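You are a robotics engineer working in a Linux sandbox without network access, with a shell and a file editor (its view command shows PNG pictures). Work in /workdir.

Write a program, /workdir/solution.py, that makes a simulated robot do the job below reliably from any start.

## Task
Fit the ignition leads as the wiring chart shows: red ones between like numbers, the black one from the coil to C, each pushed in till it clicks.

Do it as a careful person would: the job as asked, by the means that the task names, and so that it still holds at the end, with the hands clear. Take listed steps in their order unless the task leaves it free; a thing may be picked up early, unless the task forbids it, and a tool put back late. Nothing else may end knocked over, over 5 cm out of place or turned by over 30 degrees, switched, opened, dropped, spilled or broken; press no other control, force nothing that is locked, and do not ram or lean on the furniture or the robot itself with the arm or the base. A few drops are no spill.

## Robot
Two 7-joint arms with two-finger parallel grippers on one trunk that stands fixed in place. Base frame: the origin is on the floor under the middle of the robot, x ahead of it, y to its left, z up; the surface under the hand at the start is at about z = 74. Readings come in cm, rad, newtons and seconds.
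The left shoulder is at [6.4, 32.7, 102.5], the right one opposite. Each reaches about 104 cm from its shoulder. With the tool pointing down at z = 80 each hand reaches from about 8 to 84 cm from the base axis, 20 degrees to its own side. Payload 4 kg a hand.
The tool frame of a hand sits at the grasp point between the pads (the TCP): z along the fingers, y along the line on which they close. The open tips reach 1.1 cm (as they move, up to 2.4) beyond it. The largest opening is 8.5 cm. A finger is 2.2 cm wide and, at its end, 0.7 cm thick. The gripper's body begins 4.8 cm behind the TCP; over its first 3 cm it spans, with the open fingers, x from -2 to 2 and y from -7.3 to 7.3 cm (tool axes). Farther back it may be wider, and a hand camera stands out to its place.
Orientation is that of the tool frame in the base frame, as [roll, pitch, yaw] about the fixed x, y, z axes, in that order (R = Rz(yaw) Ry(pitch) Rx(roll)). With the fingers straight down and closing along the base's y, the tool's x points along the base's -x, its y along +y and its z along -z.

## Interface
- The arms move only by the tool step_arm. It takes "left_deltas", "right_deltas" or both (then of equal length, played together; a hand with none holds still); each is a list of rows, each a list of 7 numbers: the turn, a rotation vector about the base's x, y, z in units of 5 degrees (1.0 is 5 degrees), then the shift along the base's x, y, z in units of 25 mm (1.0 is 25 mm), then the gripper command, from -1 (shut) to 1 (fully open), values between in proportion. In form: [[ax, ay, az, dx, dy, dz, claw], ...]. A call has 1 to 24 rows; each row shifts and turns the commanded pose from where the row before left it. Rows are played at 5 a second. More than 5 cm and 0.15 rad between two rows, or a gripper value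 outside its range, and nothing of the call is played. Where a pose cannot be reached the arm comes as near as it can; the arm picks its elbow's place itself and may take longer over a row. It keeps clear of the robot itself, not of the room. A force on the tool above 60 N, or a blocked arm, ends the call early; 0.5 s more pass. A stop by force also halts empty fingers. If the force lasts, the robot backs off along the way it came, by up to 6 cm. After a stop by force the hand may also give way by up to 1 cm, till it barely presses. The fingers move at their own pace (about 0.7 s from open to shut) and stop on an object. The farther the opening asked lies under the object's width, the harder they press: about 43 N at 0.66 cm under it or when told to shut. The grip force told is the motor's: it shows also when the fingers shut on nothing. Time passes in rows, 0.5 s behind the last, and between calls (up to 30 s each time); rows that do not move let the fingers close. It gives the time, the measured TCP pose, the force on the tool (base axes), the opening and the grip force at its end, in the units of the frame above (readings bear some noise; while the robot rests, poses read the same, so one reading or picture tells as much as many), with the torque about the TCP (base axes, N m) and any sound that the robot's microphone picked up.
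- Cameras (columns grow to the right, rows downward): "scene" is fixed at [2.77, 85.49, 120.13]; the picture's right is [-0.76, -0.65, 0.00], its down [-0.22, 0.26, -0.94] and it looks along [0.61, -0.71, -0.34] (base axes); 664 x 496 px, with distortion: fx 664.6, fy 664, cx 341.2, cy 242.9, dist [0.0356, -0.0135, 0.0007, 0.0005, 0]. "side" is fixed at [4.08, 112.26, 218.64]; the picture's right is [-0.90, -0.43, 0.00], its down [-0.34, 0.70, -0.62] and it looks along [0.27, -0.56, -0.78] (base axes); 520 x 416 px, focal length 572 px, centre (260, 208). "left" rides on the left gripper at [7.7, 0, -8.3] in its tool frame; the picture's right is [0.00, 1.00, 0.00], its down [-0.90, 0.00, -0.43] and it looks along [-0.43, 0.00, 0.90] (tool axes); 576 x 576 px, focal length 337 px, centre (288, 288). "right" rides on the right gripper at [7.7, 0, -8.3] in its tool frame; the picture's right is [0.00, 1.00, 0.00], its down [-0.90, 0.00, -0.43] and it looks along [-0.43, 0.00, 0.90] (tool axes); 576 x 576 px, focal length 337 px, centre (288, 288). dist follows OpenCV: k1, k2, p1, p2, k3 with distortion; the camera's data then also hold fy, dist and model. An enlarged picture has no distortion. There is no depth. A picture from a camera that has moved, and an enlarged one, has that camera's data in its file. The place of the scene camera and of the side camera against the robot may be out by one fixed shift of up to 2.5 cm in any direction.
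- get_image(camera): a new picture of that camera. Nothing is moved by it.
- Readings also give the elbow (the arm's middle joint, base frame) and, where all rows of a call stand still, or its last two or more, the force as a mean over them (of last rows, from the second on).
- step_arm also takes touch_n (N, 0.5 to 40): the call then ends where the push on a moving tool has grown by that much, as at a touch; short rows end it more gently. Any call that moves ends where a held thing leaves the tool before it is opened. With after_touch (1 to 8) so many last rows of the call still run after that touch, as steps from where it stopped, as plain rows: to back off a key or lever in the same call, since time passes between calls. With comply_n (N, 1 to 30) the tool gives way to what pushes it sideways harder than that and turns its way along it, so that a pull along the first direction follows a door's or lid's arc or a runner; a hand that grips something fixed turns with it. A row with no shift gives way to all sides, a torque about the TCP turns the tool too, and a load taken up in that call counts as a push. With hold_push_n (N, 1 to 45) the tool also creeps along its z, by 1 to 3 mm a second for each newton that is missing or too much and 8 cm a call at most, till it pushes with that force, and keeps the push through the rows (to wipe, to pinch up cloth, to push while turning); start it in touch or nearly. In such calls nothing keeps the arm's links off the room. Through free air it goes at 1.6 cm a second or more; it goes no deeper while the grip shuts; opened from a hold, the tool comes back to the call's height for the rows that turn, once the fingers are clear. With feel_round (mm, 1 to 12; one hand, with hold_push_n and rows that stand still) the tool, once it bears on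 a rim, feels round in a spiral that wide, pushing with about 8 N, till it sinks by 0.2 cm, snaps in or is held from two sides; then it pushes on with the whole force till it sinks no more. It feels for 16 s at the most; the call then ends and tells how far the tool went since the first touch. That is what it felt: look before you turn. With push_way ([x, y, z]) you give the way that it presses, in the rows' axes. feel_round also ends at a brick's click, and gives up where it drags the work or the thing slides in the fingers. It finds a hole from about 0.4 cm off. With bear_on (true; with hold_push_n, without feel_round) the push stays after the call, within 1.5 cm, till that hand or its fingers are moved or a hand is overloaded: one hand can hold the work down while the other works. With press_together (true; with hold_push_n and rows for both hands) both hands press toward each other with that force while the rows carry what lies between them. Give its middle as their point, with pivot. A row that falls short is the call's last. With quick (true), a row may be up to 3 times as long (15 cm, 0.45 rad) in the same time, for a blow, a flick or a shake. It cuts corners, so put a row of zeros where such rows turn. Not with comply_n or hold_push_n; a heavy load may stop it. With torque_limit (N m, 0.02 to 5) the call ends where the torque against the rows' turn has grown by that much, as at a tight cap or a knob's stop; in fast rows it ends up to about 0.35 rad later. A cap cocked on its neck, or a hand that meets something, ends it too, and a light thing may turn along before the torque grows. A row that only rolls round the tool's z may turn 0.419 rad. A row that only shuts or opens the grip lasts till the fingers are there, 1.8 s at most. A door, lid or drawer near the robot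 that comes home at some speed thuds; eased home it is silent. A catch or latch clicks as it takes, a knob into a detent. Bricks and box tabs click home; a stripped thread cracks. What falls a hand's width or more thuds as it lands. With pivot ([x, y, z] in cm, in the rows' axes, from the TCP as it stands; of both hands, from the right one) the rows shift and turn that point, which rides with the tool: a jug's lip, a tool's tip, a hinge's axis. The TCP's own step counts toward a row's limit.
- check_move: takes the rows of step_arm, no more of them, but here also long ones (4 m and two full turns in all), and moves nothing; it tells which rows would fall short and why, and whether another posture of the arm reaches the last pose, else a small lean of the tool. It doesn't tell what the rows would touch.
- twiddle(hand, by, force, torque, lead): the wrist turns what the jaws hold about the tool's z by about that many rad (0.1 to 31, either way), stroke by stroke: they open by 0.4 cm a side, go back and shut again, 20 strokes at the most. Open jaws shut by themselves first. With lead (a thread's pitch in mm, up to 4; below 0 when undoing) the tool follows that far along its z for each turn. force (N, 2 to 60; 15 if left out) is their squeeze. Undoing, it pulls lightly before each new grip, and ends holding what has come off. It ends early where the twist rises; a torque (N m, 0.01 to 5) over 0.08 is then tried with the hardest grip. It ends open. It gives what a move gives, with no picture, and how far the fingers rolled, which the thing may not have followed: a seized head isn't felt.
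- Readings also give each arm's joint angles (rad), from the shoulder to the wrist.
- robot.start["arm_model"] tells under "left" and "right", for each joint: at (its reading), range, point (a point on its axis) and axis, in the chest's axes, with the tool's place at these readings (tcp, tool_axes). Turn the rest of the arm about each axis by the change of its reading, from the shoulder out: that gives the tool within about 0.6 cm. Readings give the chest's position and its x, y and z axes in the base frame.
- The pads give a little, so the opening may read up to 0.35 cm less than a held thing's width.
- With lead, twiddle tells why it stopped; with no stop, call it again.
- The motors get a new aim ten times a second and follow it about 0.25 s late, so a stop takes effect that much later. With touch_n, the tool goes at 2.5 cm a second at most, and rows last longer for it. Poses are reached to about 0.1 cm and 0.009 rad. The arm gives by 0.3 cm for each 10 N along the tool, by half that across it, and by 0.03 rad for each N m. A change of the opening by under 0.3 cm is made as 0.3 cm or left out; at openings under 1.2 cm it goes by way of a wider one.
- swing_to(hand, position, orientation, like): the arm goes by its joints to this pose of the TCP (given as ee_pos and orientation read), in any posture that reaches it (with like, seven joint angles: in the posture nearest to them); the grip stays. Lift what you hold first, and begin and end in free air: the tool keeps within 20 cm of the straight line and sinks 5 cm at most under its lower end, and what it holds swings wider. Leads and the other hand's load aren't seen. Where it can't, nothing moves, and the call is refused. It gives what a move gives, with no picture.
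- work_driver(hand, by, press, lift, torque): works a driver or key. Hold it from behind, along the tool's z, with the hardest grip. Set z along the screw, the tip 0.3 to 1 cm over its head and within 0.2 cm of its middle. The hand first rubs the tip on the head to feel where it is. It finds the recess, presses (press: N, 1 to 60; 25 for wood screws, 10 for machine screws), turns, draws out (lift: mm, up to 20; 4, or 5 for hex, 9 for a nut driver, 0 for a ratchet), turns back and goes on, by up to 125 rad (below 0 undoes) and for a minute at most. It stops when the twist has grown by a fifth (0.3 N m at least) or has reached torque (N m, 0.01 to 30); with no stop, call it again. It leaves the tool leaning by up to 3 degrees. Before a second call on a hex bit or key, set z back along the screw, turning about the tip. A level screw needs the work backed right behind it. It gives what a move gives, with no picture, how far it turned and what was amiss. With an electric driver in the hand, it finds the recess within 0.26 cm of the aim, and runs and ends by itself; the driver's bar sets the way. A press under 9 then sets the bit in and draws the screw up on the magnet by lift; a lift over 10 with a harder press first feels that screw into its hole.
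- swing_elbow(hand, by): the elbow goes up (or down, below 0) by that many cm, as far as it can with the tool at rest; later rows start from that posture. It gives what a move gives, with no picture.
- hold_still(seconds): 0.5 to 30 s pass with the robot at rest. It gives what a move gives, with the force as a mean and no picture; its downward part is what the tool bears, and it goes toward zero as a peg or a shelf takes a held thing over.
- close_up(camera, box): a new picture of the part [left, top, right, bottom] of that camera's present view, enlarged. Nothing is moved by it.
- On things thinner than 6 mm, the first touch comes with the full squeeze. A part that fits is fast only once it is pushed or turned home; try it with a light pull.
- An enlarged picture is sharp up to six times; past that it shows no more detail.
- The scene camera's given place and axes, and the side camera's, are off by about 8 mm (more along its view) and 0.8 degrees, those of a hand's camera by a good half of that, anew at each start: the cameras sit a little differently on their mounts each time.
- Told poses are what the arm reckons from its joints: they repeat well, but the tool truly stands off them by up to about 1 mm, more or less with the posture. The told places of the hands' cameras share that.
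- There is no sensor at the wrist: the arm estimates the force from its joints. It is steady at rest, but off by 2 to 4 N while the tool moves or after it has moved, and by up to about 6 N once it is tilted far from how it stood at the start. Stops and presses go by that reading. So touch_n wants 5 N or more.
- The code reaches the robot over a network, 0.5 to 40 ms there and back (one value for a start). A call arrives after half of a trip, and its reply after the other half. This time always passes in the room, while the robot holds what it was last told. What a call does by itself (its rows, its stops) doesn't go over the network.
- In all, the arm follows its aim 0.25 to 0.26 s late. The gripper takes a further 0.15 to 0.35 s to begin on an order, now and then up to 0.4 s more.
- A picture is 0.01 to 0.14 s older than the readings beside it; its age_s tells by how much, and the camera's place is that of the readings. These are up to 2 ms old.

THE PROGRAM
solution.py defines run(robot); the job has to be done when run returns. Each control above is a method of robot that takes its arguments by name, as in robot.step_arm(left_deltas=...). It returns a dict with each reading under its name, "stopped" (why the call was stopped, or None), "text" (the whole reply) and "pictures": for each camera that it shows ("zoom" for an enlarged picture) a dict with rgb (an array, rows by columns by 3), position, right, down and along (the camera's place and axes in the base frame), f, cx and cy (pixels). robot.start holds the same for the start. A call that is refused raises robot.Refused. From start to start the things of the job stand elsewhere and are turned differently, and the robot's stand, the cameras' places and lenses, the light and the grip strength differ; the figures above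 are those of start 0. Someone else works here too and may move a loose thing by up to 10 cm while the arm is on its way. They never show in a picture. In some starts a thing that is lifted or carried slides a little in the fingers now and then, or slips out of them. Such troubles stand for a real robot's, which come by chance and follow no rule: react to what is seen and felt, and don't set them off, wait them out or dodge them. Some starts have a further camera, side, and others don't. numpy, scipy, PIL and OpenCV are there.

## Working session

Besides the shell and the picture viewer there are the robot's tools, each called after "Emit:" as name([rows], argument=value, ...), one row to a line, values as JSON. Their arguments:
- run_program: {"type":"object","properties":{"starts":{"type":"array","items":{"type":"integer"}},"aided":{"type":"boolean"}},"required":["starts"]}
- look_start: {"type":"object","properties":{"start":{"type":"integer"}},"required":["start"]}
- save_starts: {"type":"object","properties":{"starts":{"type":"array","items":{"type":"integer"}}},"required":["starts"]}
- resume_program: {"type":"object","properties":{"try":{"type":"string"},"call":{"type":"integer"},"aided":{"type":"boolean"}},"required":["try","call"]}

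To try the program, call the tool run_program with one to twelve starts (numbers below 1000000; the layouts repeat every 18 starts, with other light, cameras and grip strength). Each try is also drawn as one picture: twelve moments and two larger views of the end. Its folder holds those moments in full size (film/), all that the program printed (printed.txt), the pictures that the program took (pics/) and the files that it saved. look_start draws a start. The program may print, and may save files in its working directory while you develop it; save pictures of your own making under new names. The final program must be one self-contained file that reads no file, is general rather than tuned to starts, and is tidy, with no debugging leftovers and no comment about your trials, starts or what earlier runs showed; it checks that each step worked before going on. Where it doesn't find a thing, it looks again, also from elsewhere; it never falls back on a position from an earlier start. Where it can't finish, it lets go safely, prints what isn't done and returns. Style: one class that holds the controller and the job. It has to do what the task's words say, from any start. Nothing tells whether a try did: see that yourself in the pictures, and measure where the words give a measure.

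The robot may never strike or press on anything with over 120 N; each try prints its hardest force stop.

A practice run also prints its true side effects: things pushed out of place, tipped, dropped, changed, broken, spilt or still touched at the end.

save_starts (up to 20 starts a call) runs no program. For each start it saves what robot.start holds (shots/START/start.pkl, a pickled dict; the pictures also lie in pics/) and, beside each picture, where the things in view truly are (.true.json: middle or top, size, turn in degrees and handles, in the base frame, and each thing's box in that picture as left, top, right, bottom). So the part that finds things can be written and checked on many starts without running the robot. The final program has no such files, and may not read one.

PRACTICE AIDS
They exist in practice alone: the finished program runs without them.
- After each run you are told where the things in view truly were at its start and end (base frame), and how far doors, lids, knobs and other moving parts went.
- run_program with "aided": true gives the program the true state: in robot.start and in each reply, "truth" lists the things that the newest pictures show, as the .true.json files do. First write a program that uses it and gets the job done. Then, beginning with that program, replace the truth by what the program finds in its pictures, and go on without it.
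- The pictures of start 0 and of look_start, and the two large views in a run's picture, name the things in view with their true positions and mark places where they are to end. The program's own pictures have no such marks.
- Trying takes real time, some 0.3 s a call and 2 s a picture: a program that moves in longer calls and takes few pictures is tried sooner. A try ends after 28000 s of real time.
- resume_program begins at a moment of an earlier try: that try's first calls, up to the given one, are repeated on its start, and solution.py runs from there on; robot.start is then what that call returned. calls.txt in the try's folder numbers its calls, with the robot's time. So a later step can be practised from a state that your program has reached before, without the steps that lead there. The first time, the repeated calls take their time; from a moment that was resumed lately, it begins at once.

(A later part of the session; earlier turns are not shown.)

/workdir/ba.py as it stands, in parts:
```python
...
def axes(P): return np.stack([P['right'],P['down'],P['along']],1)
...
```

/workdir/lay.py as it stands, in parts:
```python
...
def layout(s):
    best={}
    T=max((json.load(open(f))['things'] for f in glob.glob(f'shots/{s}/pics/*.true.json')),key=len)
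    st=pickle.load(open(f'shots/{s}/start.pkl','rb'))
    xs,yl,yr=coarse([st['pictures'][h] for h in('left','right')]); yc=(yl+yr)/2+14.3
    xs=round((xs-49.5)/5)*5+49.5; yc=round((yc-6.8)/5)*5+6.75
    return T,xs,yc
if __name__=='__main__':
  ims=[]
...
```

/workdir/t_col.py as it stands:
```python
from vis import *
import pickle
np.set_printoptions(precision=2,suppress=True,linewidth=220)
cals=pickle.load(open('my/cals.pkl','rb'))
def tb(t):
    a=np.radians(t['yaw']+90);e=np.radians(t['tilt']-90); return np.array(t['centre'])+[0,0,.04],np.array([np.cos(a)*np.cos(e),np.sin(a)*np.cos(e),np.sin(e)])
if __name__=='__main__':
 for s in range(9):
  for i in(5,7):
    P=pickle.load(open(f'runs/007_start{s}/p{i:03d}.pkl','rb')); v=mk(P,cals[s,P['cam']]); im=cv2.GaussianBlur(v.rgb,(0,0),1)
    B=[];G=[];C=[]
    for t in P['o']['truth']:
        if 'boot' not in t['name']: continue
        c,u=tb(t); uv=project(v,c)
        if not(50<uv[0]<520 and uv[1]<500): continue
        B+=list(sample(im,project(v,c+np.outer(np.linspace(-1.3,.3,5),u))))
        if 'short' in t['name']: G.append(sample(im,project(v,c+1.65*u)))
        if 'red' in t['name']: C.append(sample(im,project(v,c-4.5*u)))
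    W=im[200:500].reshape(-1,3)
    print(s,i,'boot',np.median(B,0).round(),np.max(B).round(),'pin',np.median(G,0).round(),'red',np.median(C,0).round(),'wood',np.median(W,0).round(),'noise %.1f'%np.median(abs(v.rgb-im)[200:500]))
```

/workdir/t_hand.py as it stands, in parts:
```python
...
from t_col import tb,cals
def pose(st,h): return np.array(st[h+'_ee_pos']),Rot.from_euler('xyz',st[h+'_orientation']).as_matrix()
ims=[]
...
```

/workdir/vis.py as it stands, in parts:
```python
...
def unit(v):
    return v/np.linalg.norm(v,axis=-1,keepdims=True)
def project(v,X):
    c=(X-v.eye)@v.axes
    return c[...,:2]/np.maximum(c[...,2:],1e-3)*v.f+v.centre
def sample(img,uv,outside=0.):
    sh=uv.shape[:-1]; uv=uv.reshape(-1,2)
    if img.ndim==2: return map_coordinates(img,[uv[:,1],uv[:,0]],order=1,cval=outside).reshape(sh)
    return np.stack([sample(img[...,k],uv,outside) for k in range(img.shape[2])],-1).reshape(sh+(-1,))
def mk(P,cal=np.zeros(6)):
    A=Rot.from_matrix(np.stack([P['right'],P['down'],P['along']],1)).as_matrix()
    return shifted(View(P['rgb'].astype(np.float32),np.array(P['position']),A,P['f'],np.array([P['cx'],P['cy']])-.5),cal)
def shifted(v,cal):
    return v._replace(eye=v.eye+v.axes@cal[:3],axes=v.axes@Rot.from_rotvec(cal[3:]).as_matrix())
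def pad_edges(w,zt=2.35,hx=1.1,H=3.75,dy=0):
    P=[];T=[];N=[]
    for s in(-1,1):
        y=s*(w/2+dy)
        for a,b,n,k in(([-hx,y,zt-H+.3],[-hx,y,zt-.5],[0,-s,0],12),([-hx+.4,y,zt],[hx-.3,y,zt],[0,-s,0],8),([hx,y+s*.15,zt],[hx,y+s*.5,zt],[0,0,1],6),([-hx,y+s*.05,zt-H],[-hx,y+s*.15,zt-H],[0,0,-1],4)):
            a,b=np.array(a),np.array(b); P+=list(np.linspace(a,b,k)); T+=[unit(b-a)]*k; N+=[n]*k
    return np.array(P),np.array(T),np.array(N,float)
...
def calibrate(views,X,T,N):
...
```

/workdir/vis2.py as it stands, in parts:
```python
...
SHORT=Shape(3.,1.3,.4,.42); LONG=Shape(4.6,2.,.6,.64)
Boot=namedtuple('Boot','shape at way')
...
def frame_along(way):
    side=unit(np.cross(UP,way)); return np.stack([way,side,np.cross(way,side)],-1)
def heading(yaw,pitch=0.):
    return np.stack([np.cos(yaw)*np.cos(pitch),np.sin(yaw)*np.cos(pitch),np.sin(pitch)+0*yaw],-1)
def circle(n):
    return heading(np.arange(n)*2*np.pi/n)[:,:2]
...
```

View /workdir/my/v.png

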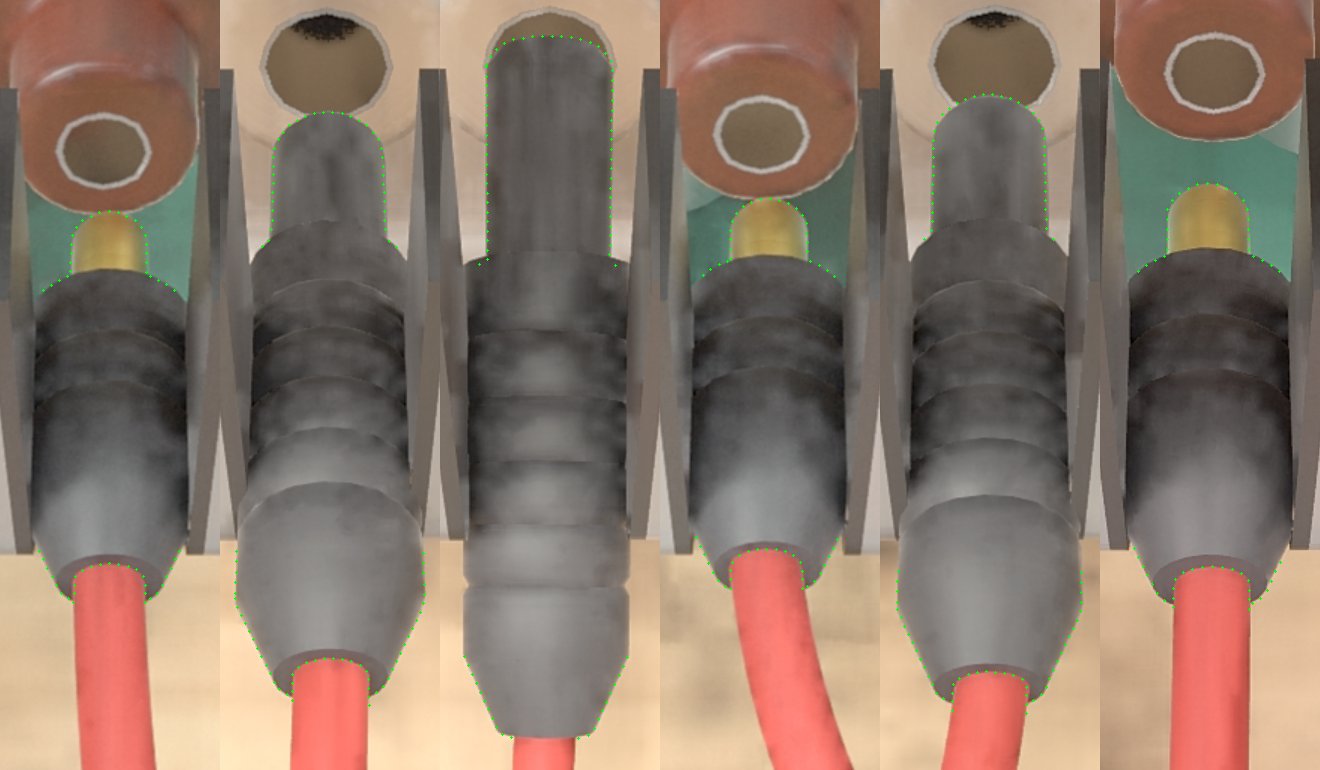

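```bash
cd /workdir && cat > t_shots.py <<'E'
from vis2 import *
import pickle,json,glob,os
from t_col import tb
from lay import layout
def pose(st,h): return np.array(st[h+'_ee_pos']),Rot.from_euler('xyz',st[h+'_orientation']).as_matrix()
def truth_boots(T):
    out=[]
    for t in T:
        if 'boot' in t['name']:
            c,u=tb(t); sh=LONG if 'long' in t['name'] else SHORT; out.append((Boot(sh,c+u*(sh.body-sh.nose)/2,u),'red' in t['name']))
    return out
def shot(s):
    st=pickle.load(open(f'shots/{s}/start.pkl','rb')); V=[]
    f=f'my/cal{s}.pkl'; C=pickle.load(open(f,'rb')) if os.path.exists(f) else {}
    for h in('left','right'):
        v=mk(st['pictures'][h]); p,R=pose(st,h)
        if h not in C: C[h]=calibrate([v._replace(eye=(v.eye-p)@R,axes=R.T@v.axes)],*pad_edges(8.53,1.1))[0]
        V.append(shifted(v,C[h]))
    pickle.dump(C,open(f,'wb'))
    T,xs,yc=layout(s)
    return V,truth_boots(T),xs,yc
if __name__=='__main__':
  for s in range(18):
    V,B,xs,yc=shot(s); o=''
    for v in V:
        G=np.stack(np.meshgrid(np.arange(xs-28,xs-2,.5),np.arange(yc-45,yc+20,.5),[74.]),-1).reshape(-1,3)
        w=np.nanmedian(sample(v.rgb,project(v,G),np.nan),0)
        b=np.nanmedian(sample(v.rgb,project(v,np.array([b.at-t*b.way for b,_ in B for t in(.5,1,1.5,2)])),np.nan),0)
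        r=np.nanmedian(sample(v.rgb,project(v,np.array([b.at-(b.shape.body+t)*b.way for b,r in B if r for t in(1,1.5)])),np.nan),0)
        k=np.array([170,130,92])/w; o+=f' | {w.round()} {(b*k).round()} {(r*k).round()}'
    print(s,o.replace('.',''))
E
python3 t_shots.py
```

```text
0  | [202 151 108] [67 63 63] [169  58  49] | [190 145 105] [68 64 64] [172  51  45]
1  | [161 129  92] [69 67 67] [180  60  49] | [144 111  80] [76 73 71] [180  55  48]
2  | [161 129 104] [61 59 59] [173  55  48] | [150 121  97] [58 57 57] [169  55  47]
3  | [183 144 104] [57 53 53] [151  49  40] | [206 164 119] [63 60 59] [174  55  46]
4  | [185 139  97] [63 60 60] [169  53  44] | [191 146 101] [54 51 50] [147  48  38]
5  | [174 132  94] [77 73 73] [187  59  51] | [217 157 108] [63 60 59] [164  52  43]
6  | [159 116  82] [62 59 59] [172  50  44] | [147 109  77] [58 57 57] [163  49  41]
7  | [181 144 102] [65 62 62] [164  53  44] | [192 145 100] [58 55 55] [153  50  39]
8  | [173 139 104] [66 63 63] [176  56  47] | [171 134  98] [60 57 56] [156  48  42]
9  | [145 107  74] [60 58 57] [172  54  44] | [156 116  83] [60 57 56] [186  57  49]
10  | [161 125  90] [69 66 66] [181  59  49] | [156 122  90] [71 69 67] [173  52  43]
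11  | [154 116  79] [60 59 60] [185  47  37] | [162 122  84] [57 56 57] [165  45  31]
12  | [145 111  84] [65 63 63] [160  50  41] | [150 115  88] [61 59 58] [154  69  52]
13  | [156 124  93] [74 71 70] [178  55  48] | [158 125  95] [70 69 67] [171  56  47]
14  | [149 113  85] [65 62 62] [182  55  47] | [156 122  94] [61 60 57] [179  56  49]
15  | [148 110  77] [65 64 66] [177  51  40] | [144 100  66] [52 49 48] [155  64  44]
16  | [162 127  91] [54 52 53] [174  51  44] | [159 129  96] [58 57 57] [174  53  47]
17  | [140 108  76] [72 69 70] [183  57  47] | [161 124  93] [57 55 55] [176  55  48]
```

Emit:
save_starts(starts=[18,19,20,21,22,23,24,25,26,27,28,29,30,31,32,33,34,35])

```text
shots/18: start.pkl, pics/000_scene.true.json, pics/000_right.true.json, pics/000_left.true.json, pics/000_side.true.json
shots/19: start.pkl, pics/000_scene.true.json, pics/000_right.true.json, pics/000_left.true.json, pics/000_side.true.json
shots/20: start.pkl, pics/000_scene.true.json, pics/000_right.true.json, pics/000_left.true.json, pics/000_side.true.json
shots/21: start.pkl, pics/000_scene.true.json, pics/000_right.true.json, pics/000_left.true.json, pics/000_side.true.json
shots/22: start.pkl, pics/000_scene.true.json, pics/000_right.true.json, pics/000_left.true.json, pics/000_side.true.json
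shots/23: start.pkl, pics/000_scene.true.json, pics/000_right.true.json, pics/000_left.true.json, pics/000_side.true.json
shots/24: start.pkl, pics/000_scene.true.json, pics/000_right.true.json, pics/000_left.true.json, pics/000_side.true.json
shots/25: start.pkl, pics/000_scene.true.json, pics/000_right.true.json, pics/000_left.true.json, pics/000_side.true.json
shots/26: start.pkl, pics/000_scene.true.json, pics/000_right.true.json, pics/000_left.true.json, pics/000_side.true.json
shots/27: start.pkl, pics/000_scene.true.json, pics/000_right.true.json, pics/000_left.true.json, pics/000_side.true.json
shots/28: start.pkl, pics/000_scene.true.json, pics/000_right.true.json, pics/000_left.true.json, pics/000_side.true.json
shots/29: start.pkl, pics/000_scene.true.json, pics/000_right.true.json, pics/000_left.true.json, pics/000_side.true.json
shots/30: start.pkl, pics/000_scene.true.json, pics/000_right.true.json, pics/000_left.true.json, pics/000_side.true.json
shots/31: start.pkl, pics/000_scene.true.json, pics/000_right.true.json, pics/000_left.true.json, pics/000_side.true.json
shots/32: start.pkl, pics/000_scene.true.json, pics/000_right.true.json, pics/000_left.true.json, pics/000_side.true.json
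shots/33: start.pkl, pics/000_scene.true.json, pics/000_right.true.json, pics/000_left.true.json, pics/000_side.true.json
shots/34: start.pkl, pics/000_scene.true.json, pics/000_right.true.json, pics/000_left.true.json, pics/000_side.true.json
shots/35: start.pkl, pics/000_scene.true.json, pics/000_right.true.json, pics/000_left.true.json, pics/000_side.true.json
```

```bash
cd /workdir && cat > vis3.py <<'E'
from vis2 import *
def sample(img,uv,outside=0.):
    """Picture values at any array of pixel positions."""
    flat=np.clip(uv,-9,9999).reshape(-1,2).astype(np.float32); n=len(flat)
    grid=np.resize(flat,(n//1024+1,1024,2))
    out=cv2.remap(img,grid,None,cv2.INTER_LINEAR,borderValue=(outside,)*4)
    return out.reshape((-1,)+img.shape[2:])[:n].reshape(uv.shape[:-1]+img.shape[2:])
def on_level(view,uv,z):
    ray=np.c_[(uv-view.centre)/view.f,np.ones(len(uv))]@view.axes.T
    return view.eye+ray*(z-view.eye[2])/np.minimum(ray[:,2:],-1e-3)
def ramp(x,a,b): return np.clip((x-a)/(b-a),0,1)
RUBBER,BRASS,RED=0,1,2
def materials(rgb):
    r,g,b=cv2.split(cv2.GaussianBlur(rgb,(0,0),.6)+1)
    rubber=ramp((r-b)/(r+b),.2,.09)*ramp(r,145,110)*ramp(g/r,1.3,1.1)
    return np.dstack([rubber,ramp((g-b)/(g+b),.22,.32),ramp((r-g)/(r+g),.22,.46)])
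def patch(ts,ss):
    return np.array([(t,s) for t in ts for s in ss])
def likeness(view,maps,shape,at,way):
    side=unit(np.cross(way,view.eye-at))
    def seen(material,ts,ss):
        t,s=patch(ts,ss).T[...,None]
        return sample(maps[material],project(view,at[:,None]+t*way[:,None]+s*side[:,None])).mean(1)
    along=np.linspace(.6-shape.body,-.2,5); behind=-shape.body-np.array([.6,1.,1.5]); tip=shape.nose
    body=seen(RUBBER,along,(-.55,0,.55)); body=body+np.minimum(.3,.7*seen(RED,along,(-.55,0,.55)))
    clear=1-(seen(RUBBER,along,(-1.2,1.2))+seen(RUBBER,behind+.3,(-.85,.85))+seen(RUBBER,(tip-.5,tip),(-.9,.9))+seen(RUBBER,(tip+.8,),(-.3,.3)))/4
    nose=seen(BRASS,(.8,1.1),(-.15,.15)) if shape==SHORT else seen(RUBBER,(.7,1.2,1.7),(-.3,.3))
    base=(body*clear)**2*(.25+.75*nose)
    red=seen(RED,behind,(0,)); black=seen(RUBBER,behind,(0,))*(shape==SHORT)
    return base*(.15+.85*np.maximum(red,black)),red>=black
def spot_boots(view,level,allowed):
    maps=cv2.split(materials(view.rgb))
    v,u=np.nonzero(maps[RUBBER]>.5); X=on_level(view,np.c_[u,v],level)
    depth=cv2.distanceTransform((maps[RUBBER]>.5).astype(np.uint8),cv2.DIST_L2,3)[v,u]*((X-view.eye)@view.axes[:,2])/view.f
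    X=X[(depth>.5)&allowed(X)]; X=np.unique(np.round(X[:,:2]/.2),axis=0)*.2; X=np.c_[X,np.full(len(X),level)]
    ring=np.c_[3*circle(12),np.zeros(12)]
    X=X[sample(maps[RUBBER],project(view,X[:,None]+ring)).mean(1)<.4]
    ways=heading(np.radians(np.arange(0,360,7.5)))
    mid=np.repeat(X,len(ways),0); way=np.tile(ways,(len(X),1)); found=[]
    for shape in(SHORT,LONG):
        at=mid+way*shape.body*.4; sc,red=likeness(view,maps,shape,at,way)
        found+=[(sc[i],Boot(shape,at[i],way[i]),red[i]) for i in np.nonzero(sc>.15)[0]]
    return distinct(found)
def middle(b): return b.at+b.way*(b.shape.nose-b.shape.body)/2
def spine(b): return b.at+np.outer(np.linspace(.5-b.shape.body,b.shape.nose-1,6),b.way)
def distinct(found):
    out=[]
    found=sorted(found,key=lambda f:-f[0]); M=np.array([middle(f[1]) for f in found]); alive=np.ones(len(found),bool)
    for i,f in enumerate(found):
        if alive[i]:
            out.append(f); alive&=np.linalg.norm(M[:,None]-spine(f[1]),axis=2).min(1)>1.4
    return out
def balanced(v,xs,yc):
    G=np.stack(np.meshgrid(np.arange(xs-28,xs-2,.5),np.arange(yc-55,yc+25,.5),[74.]),-1).reshape(-1,3)
    w=np.nanmedian(sample(v.rgb,project(v,G),np.nan),0)
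    return v._replace(rgb=(v.rgb*np.array([170,130,92])/w).astype(np.float32))
E
cat > t_det.py <<'E'
from t_shots import *
from vis3 import *
import time,sys
D={}
for s in range(36):
    V,B,xs,yc=shot(s); o=''; t0=time.time(); D[s]=[]
    for v in V:
        v=balanced(v,xs,yc)
        F=spot_boots(v,74.85,lambda X:(X[:,0]>xs-32)&(X[:,0]<xs+15)&(project(v,X)[:,1]<330)&((X[:,0]<xs)|(abs(X[:,1]-yc+14.3)>29.5)))
        D[s].append((v,F)); good=[];used=set();err=0;ang=0
        for b,red in B:
            uv=project(v,np.array([b.at+2.7*b.way,b.at-6*b.way]))
            m=[i for i,f in enumerate(F) if f[1].shape==b.shape and f[2]==red and np.linalg.norm(f[1].at-b.at)<1.3 and f[1].way@b.way>.9]; used|=set(m)
            if uv.min()>10 and uv[:,0].max()<566 and uv[:,1].max()<335:
                good.append(F[m[0]][0] if m else 0)
                if m: err=max(err,np.linalg.norm(F[m[0]][1].at-b.at)); ang=max(ang,np.degrees(np.arccos(min(1,F[m[0]][1].way@b.way))))
        o+=f' | n{len(good)} {np.sort(good)[:2]} e{err:.1f} {ang:.0f} false {max([f[0] for i,f in enumerate(F) if i not in used]+[0]):.2f}'
    print(s,o,'%.1f'%(time.time()-t0))
pickle.dump(D,open('my/det.pkl','wb'))
E
python3 t_det.py
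```

```text
0  | n5 [0.35 0.45] e0.4 7 false 0.22 | n8 [0.56 0.64] e0.4 5 false 0.21 0.6
1  | n7 [0.27 0.34] e0.6 5 false 0.00 | n3 [0.74 0.76] e0.2 2 false 0.24 0.2
2  | n7 [0.76 0.78] e0.3 5 false 0.00 | n7 [0.67 0.72] e0.5 3 false 0.00 0.2
3  | n6 [0.56 0.67] e0.5 5 false 0.00 | n4 [0.74 0.79] e0.5 2 false 0.00 0.4
4  | n7 [0.27 0.37] e0.5 4 false 0.30 | n8 [0.55 0.61] e0.6 4 false 0.00 0.4
5  | n5 [0.44 0.45] e0.6 4 false 0.00 | n8 [0.44 0.44] e1.2 4 false 0.00 0.2
6  | n5 [0.77 0.79] e0.2 3 false 0.21 | n9 [0.27 0.53] e0.6 4 false 0.00 0.3
7  | n6 [0.32 0.6 ] e0.3 2 false 0.00 | n4 [0.69 0.81] e0.4 3 false 0.19 0.5
8  | n7 [0.29 0.35] e0.3 4 false 0.25 | n7 [0.35 0.46] e0.2 5 false 0.00 0.7
9  | n8 [0.46 0.47] e0.4 3 false 0.00 | n5 [0.75 0.86] e0.4 3 false 0.00 0.2
10  | n7 [0.39 0.54] e0.3 3 false 0.00 | n5 [0.72 0.78] e0.3 5 false 0.00 0.3
11  | n7 [0.4  0.47] e0.4 5 false 0.28 | n8 [0.68 0.73] e0.3 5 false 0.00 0.5
12  | n7 [0.78 0.84] e0.2 3 false 0.00 | n7 [0.61 0.67] e0.6 4 false 0.00 0.2
13  | n1 [0.82] e0.4 4 false 0.00 | n8 [0.57 0.62] e0.5 4 false 0.00 0.2
14  | n7 [0.56 0.58] e0.4 4 false 0.21 | n7 [0.58 0.6 ] e0.3 6 false 0.00 0.2
15  | n7 [0.81 0.82] e0.6 3 false 0.00 | n6 [0.37 0.38] e1.0 3 false 0.32 0.2
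16  | n1 [0.83] e0.2 2 false 0.00 | n6 [0.73 0.74] e0.2 3 false 0.00 0.3
17  | n6 [0.4 0.4] e0.2 4 false 0.31 | n6 [0.73 0.74] e0.3 1 false 0.24 0.7
18  | n5 [0.68 0.72] e0.4 5 false 0.00 | n7 [0.43 0.44] e0.4 9 false 0.00 0.3
19  | n5 [0.66 0.67] e0.2 3 false 0.23 | n7 [0.62 0.66] e0.4 3 false 0.00 0.3
20  | n4 [0.87 0.88] e0.2 3 false 0.00 | n7 [0.63 0.72] e0.3 3 false 0.00 0.2
21  | n6 [0.55 0.65] e0.3 5 false 0.16 | n4 [0.69 0.69] e0.2 2 false 0.00 0.4
22  | n5 [0.68 0.72] e0.4 4 false 0.00 | n7 [0.68 0.7 ] e0.4 4 false 0.00 0.2
23  | n6 [0.65 0.66] e0.5 4 false 0.00 | n8 [0.49 0.5 ] e0.2 4 false 0.00 0.2
24  | n5 [0.62 0.64] e0.3 5 false 0.54 | n9 [0.44 0.55] e0.3 4 false 0.20 0.4
25  | n6 [0.45 0.63] e0.2 4 false 0.20 | n7 [0.59 0.7 ] e0.4 4 false 0.00 0.5
26  | n5 [0.51 0.68] e0.3 4 false 0.00 | n6 [0.51 0.65] e0.3 5 false 0.19 0.6
27  | n6 [0.66 0.71] e0.2 3 false 0.00 | n5 [0.53 0.72] e0.4 3 false 0.00 0.2
28  | n7 [0.57 0.61] e0.5 3 false 0.00 | n7 [0.76 0.78] e0.5 5 false 0.00 0.2
29  | n4 [0.81 0.9 ] e0.2 3 false 0.15 | n6 [0.59 0.66] e0.3 3 false 0.00 0.2
30  | n7 [0.67 0.69] e0.2 3 false 0.00 | n7 [0.35 0.4 ] e0.6 4 false 0.00 0.2
31  | n1 [0.94] e0.3 3 false 0.00 | n7 [0.63 0.67] e0.3 4 false 0.00 0.1
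32  | n6 [0.48 0.66] e0.2 4 false 0.00 | n7 [0.67 0.73] e0.3 6 false 0.00 0.2
33  | n7 [0.5  0.65] e0.3 3 false 0.22 | n7 [0.63 0.76] e0.7 2 false 0.20 0.3
34  | n5 [0. 0.] e0.5 3 false 0.16 | n6 [0.57 0.63] e0.8 3 false 0.23 0.3
35  | n7 [0.35 0.56] e0.2 4 false 0.32 | n5 [0.72 0.76] e0.4 1 false 0.00 0.9
```

```bash
cd /workdir && cat > t_show.py <<'E'
from t_shots import *
from vis3 import *
import sys
D=pickle.load(open('my/det.pkl','rb')); ims=[]
for s,k in eval(sys.argv[1]):
    v,F=D[s][k]; im=np.ascontiguousarray(np.clip(v.rgb,0,255).astype(np.uint8)[349::-1,::-1,::-1]); f=lambda X:tuple(np.round([575,349]-project(v,X)).astype(int))
    for sc,b,red in F:
        cv2.circle(im,f(b.at),2,(0,255,0) if b.shape==SHORT else(255,255,0),-1); cv2.putText(im,'%d'%(sc*100),f(b.at+3*b.way),0,.4,(255,255,255),1)
    ims.append(im); print(pickle.load(open(f'my/cal{s}.pkl','rb')))
cv2.imwrite('my/v.png',np.vstack([np.hstack(ims[i:i+2]) for i in range(0,len(ims),2)]))
E
python3 t_show.py "[(1,0),(4,0),(24,0),(34,0)]"
```

```text
{'left': array([ 0.1,  0.2, -0.2,  0. , -0. ,  0. ]), 'right': array([ 0.08, -0.31, -0.16,  0.  ,  0.  ,  0.01])}
{'left': array([-0.28, -0.24,  1.19, -0.  , -0.  , -0.  ]), 'right': array([-0.24, -0.2 , -0.33,  0.  ,  0.  , -0.  ])}
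{'left': array([-0.11,  0.15,  0.89, -0.  ,  0.  ,  0.  ]), 'right': array([ 0.17,  0.34,  0.29, -0.  , -0.  ,  0.  ])}
{'left': array([-0.28, -0.37, -0.28,  0.  , -0.  ,  0.  ]), 'right': array([-0.07,  0.11, -0.61,  0.  , -0.  ,  0.  ])}
```

View /workdir/my/v.png

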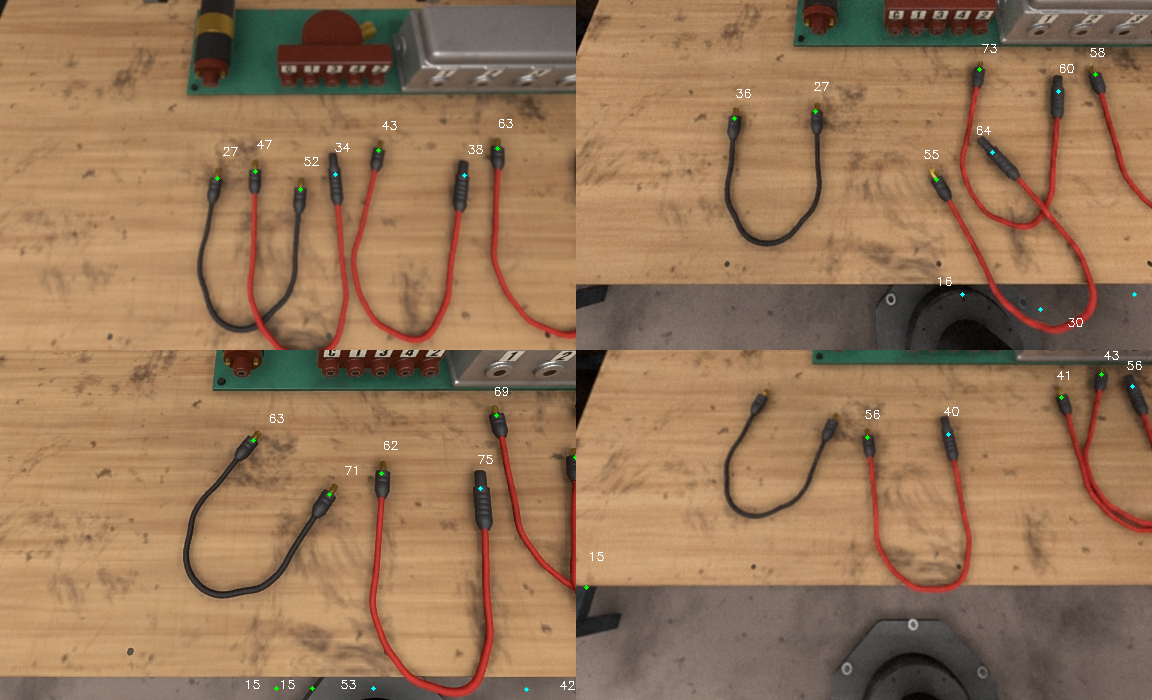

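```bash
cd /workdir && cat > vis4.py <<'E'
from vis3 import *
from scipy.optimize import linear_sum_assignment
def tail(b): return b.at-b.shape.body*b.way
def yaw_of(w): return np.arctan2(w[...,1],w[...,0])
def cable_map(view,material,level):
    m=materials(view.rgb)[...,material]; k=view.f/(view.eye[2]-level)
    ridge=cv2.GaussianBlur(m,(0,0),.12*k)
    return ridge if material==RED else ridge*ramp(cv2.blur(m,(int(4*k),)*2),1.3,.4)
def trace(view,support,boot,ends,level,length,beam=600):
    turns=np.radians(np.arange(-32,33,4.)); steps=int(length)+6
    path=np.tile(on_level(view,project(view,tail(boot)[None]),level),(5,1,1))+np.linspace(-.4,.4,5)[:,None,None]*frame_along(boot.way)[:,1]
    yaw=np.full(5,yaw_of(-boot.way)); bend=np.zeros(5); cost=np.zeros(5)
    goals=[on_level(view,project(view,tail(e)[None]),level)[0] for e in ends]; best=[(99.,None)]*len(ends)
    for k in range(1,steps):
        y=yaw[:,None]+turns; d=heading(y); p=path[:,-1,None]+d
        seen=(sample(support,project(view,p),.6)+sample(support,project(view,p-d/2),.6))/2
        c=(cost[:,None]+3*(1-seen)**2+1.5*turns**2+3*(turns-bend[:,None])**2).ravel()
        y=y.ravel(); p=p.reshape(-1,3); order=np.argsort(c)[:4*beam]
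        cell=np.round(np.c_[p[order,:2]/.35,y[order]/.14])@[1e6,1e3,1]
        keep=order[np.sort(np.unique(cell,return_index=True)[1])[:beam]]
        path=np.concatenate([path[keep//len(turns)],p[keep,None]],1); yaw,bend,cost=y[keep],turns[keep%len(turns)],c[keep]
        for j,e in enumerate(ends):
            total=cost+2*np.sum((path[:,-1]-goals[j])**2,1)+12*(1-heading(yaw)@e.way)+((k-length)/1.5)**2
            i=np.argmin(total)
            if total[i]<best[j][0]: best[j]=(total[i],path[i])
    return best
E
cat > t_tr.py <<'E'
from t_shots import *
from vis4 import *
import time,sys
D=pickle.load(open('my/det.pkl','rb')); ims=[]
for s in range(36):
    T,xs,yc=layout(s); B=truth_boots(T); o=''; t0=time.time()
    for v,F in D[s]:
        M={}
        for k,(b,red) in enumerate(B):
            m=[f[1] for f in F if f[1].shape==b.shape and f[2]==red and np.linalg.norm(f[1].at-b.at)<1.3 and f[1].way@b.way>.9]
            if m: M[k]=m[0]
        sup=cable_map(v,RED,74.35); o+=' |'
        if 0 in M and 1 in M:
            c,p=trace(v,cable_map(v,RUBBER,74.35),M[0],[M[1]],74.35,31)[0]; o+=f' B{c:.0f}/{len(p)-1 if p is not None else 0}'
        E=[k for k in(3,5,7,9) if k in M]
        for k in(2,4,6,8):
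            if k in M and k+1 in M:
                r=trace(v,sup,M[k],[M[e] for e in E],74.35,39); c,p=r[E.index(k+1)]; f=min([x[0] for x,e in zip(r,E) if e!=k+1]+[99])
                o+=f' {c:.0f}/{len(p)-1 if p is not None else 0}'+(f'({f:.0f})' if f<30 else '')
    print(s,o,'%.1f'%(time.time()-t0))
E
python3 t_tr.py
```

```text
0  | 2/39 2/38 3/38 | 2/39 2/38 2/38 2/38 0.3
1  | B19/31 5/38 3/38 | 99/0 2/38 0.2
2  | B8/31 6/38(5) 2/38(9) | 5/38(10) 5/38 3/38 0.3
3  | B11/32 4/38 2/38 | 99/0 2/38 2/38 0.3
4  | B21/32 3/38(15) 2/38 | 99/0 2/38 2/38 2/38 0.3
5  | B99/0 20/34(14) 5/39(7) | 2/38(2) 2/38(5) 3/38 3/38 0.3
6  | B5/32 2/39 | 2/38 3/39(13) 2/38(25) 3/38 0.2
7  | B26/32 2/38(27) 3/38 99/0 | 2/38(27) 2/38 3/39(18) 3/39 0.3
8  | B15/32 2/38 2/38 | 2/39 2/38 2/38 0.2
9  | B15/32 3/38 3/38 | 2/38 90/30(22) 0.2
10  | B14/31 2/38 2/38(19) 2/38(10) | 99/0 99/0 99/0 0.3
11  | B37/31 6/38 2/38 | 99/0 3/39 2/38(23) 2/38 0.3
12  | B4/31 99/0 99/0 99/0 | 4/38(14) 2/38 3/39 0.3
13  | | 99/0 2/38 99/0(19) 99/0 0.2
14  | B8/32 7/38 2/38 | 8/38 99/0 3/38 0.3
15  | B6/32 10/36 2/38 | 3/38(25) 3/38 3/38 4/37 0.3
16  | 2/39 | 2/38(6) 2/38(3) 2/38 0.2
17  | B27/31 2/38(9) 3/38 | 3/38 2/38 2/38 0.2
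18  | 2/38 2/38 | 3/38 2/38 2/38 0.2
19  | B9/30 99/0 99/0 | 99/0 99/0 2/38 0.3
20  | 99/0 99/0 | 99/0 99/0 2/38 0.2
21  | B13/31 2/38 2/38 | 99/0 2/38 3/38 0.2
22  | B7/31 99/0 3/38 | 99/0 2/38 2/38 2/38 0.3
23  | B99/0 56/29 71/36(12) | 2/38(2) 2/38(5) 2/38 3/38 0.3
24  | B8/31 2/38 | 2/38 2/38(12) 2/38(25) 2/38 0.2
25  | B8/32 2/38(24) 3/39 | 2/39(25) 2/38 2/39(17) 2/39 0.3
26  | B5/32 99/0 9/38 | 2/39 3/38 2/38 0.3
27  | B5/32 2/38 99/0 | 6/38(9) 99/0 0.2
28  | B9/31 2/38 2/38(17) 1/39(10) | 2/38(17) 2/38(9) 5/38 0.3
29  | B3/31 99/0 | 2/38 9/37 99/0 0.2
30  | B5/31 99/0 99/0 99/0 | 2/38(15) 2/38 3/39 0.3
31  | | 3/38 99/0(19) 99/0 0.2
32  | B6/31 5/38 2/38 | 4/38 99/0 3/39 0.3
33  | B12/32 3/38 3/38 | 2/38 2/38 2/38 0.3
34  | 3/38 99/0 | 2/38(7) 2/39(3) 2/38 0.2
35  | B41/32 2/38(9) 2/38 | 3/38 2/38 2/38 0.2
```

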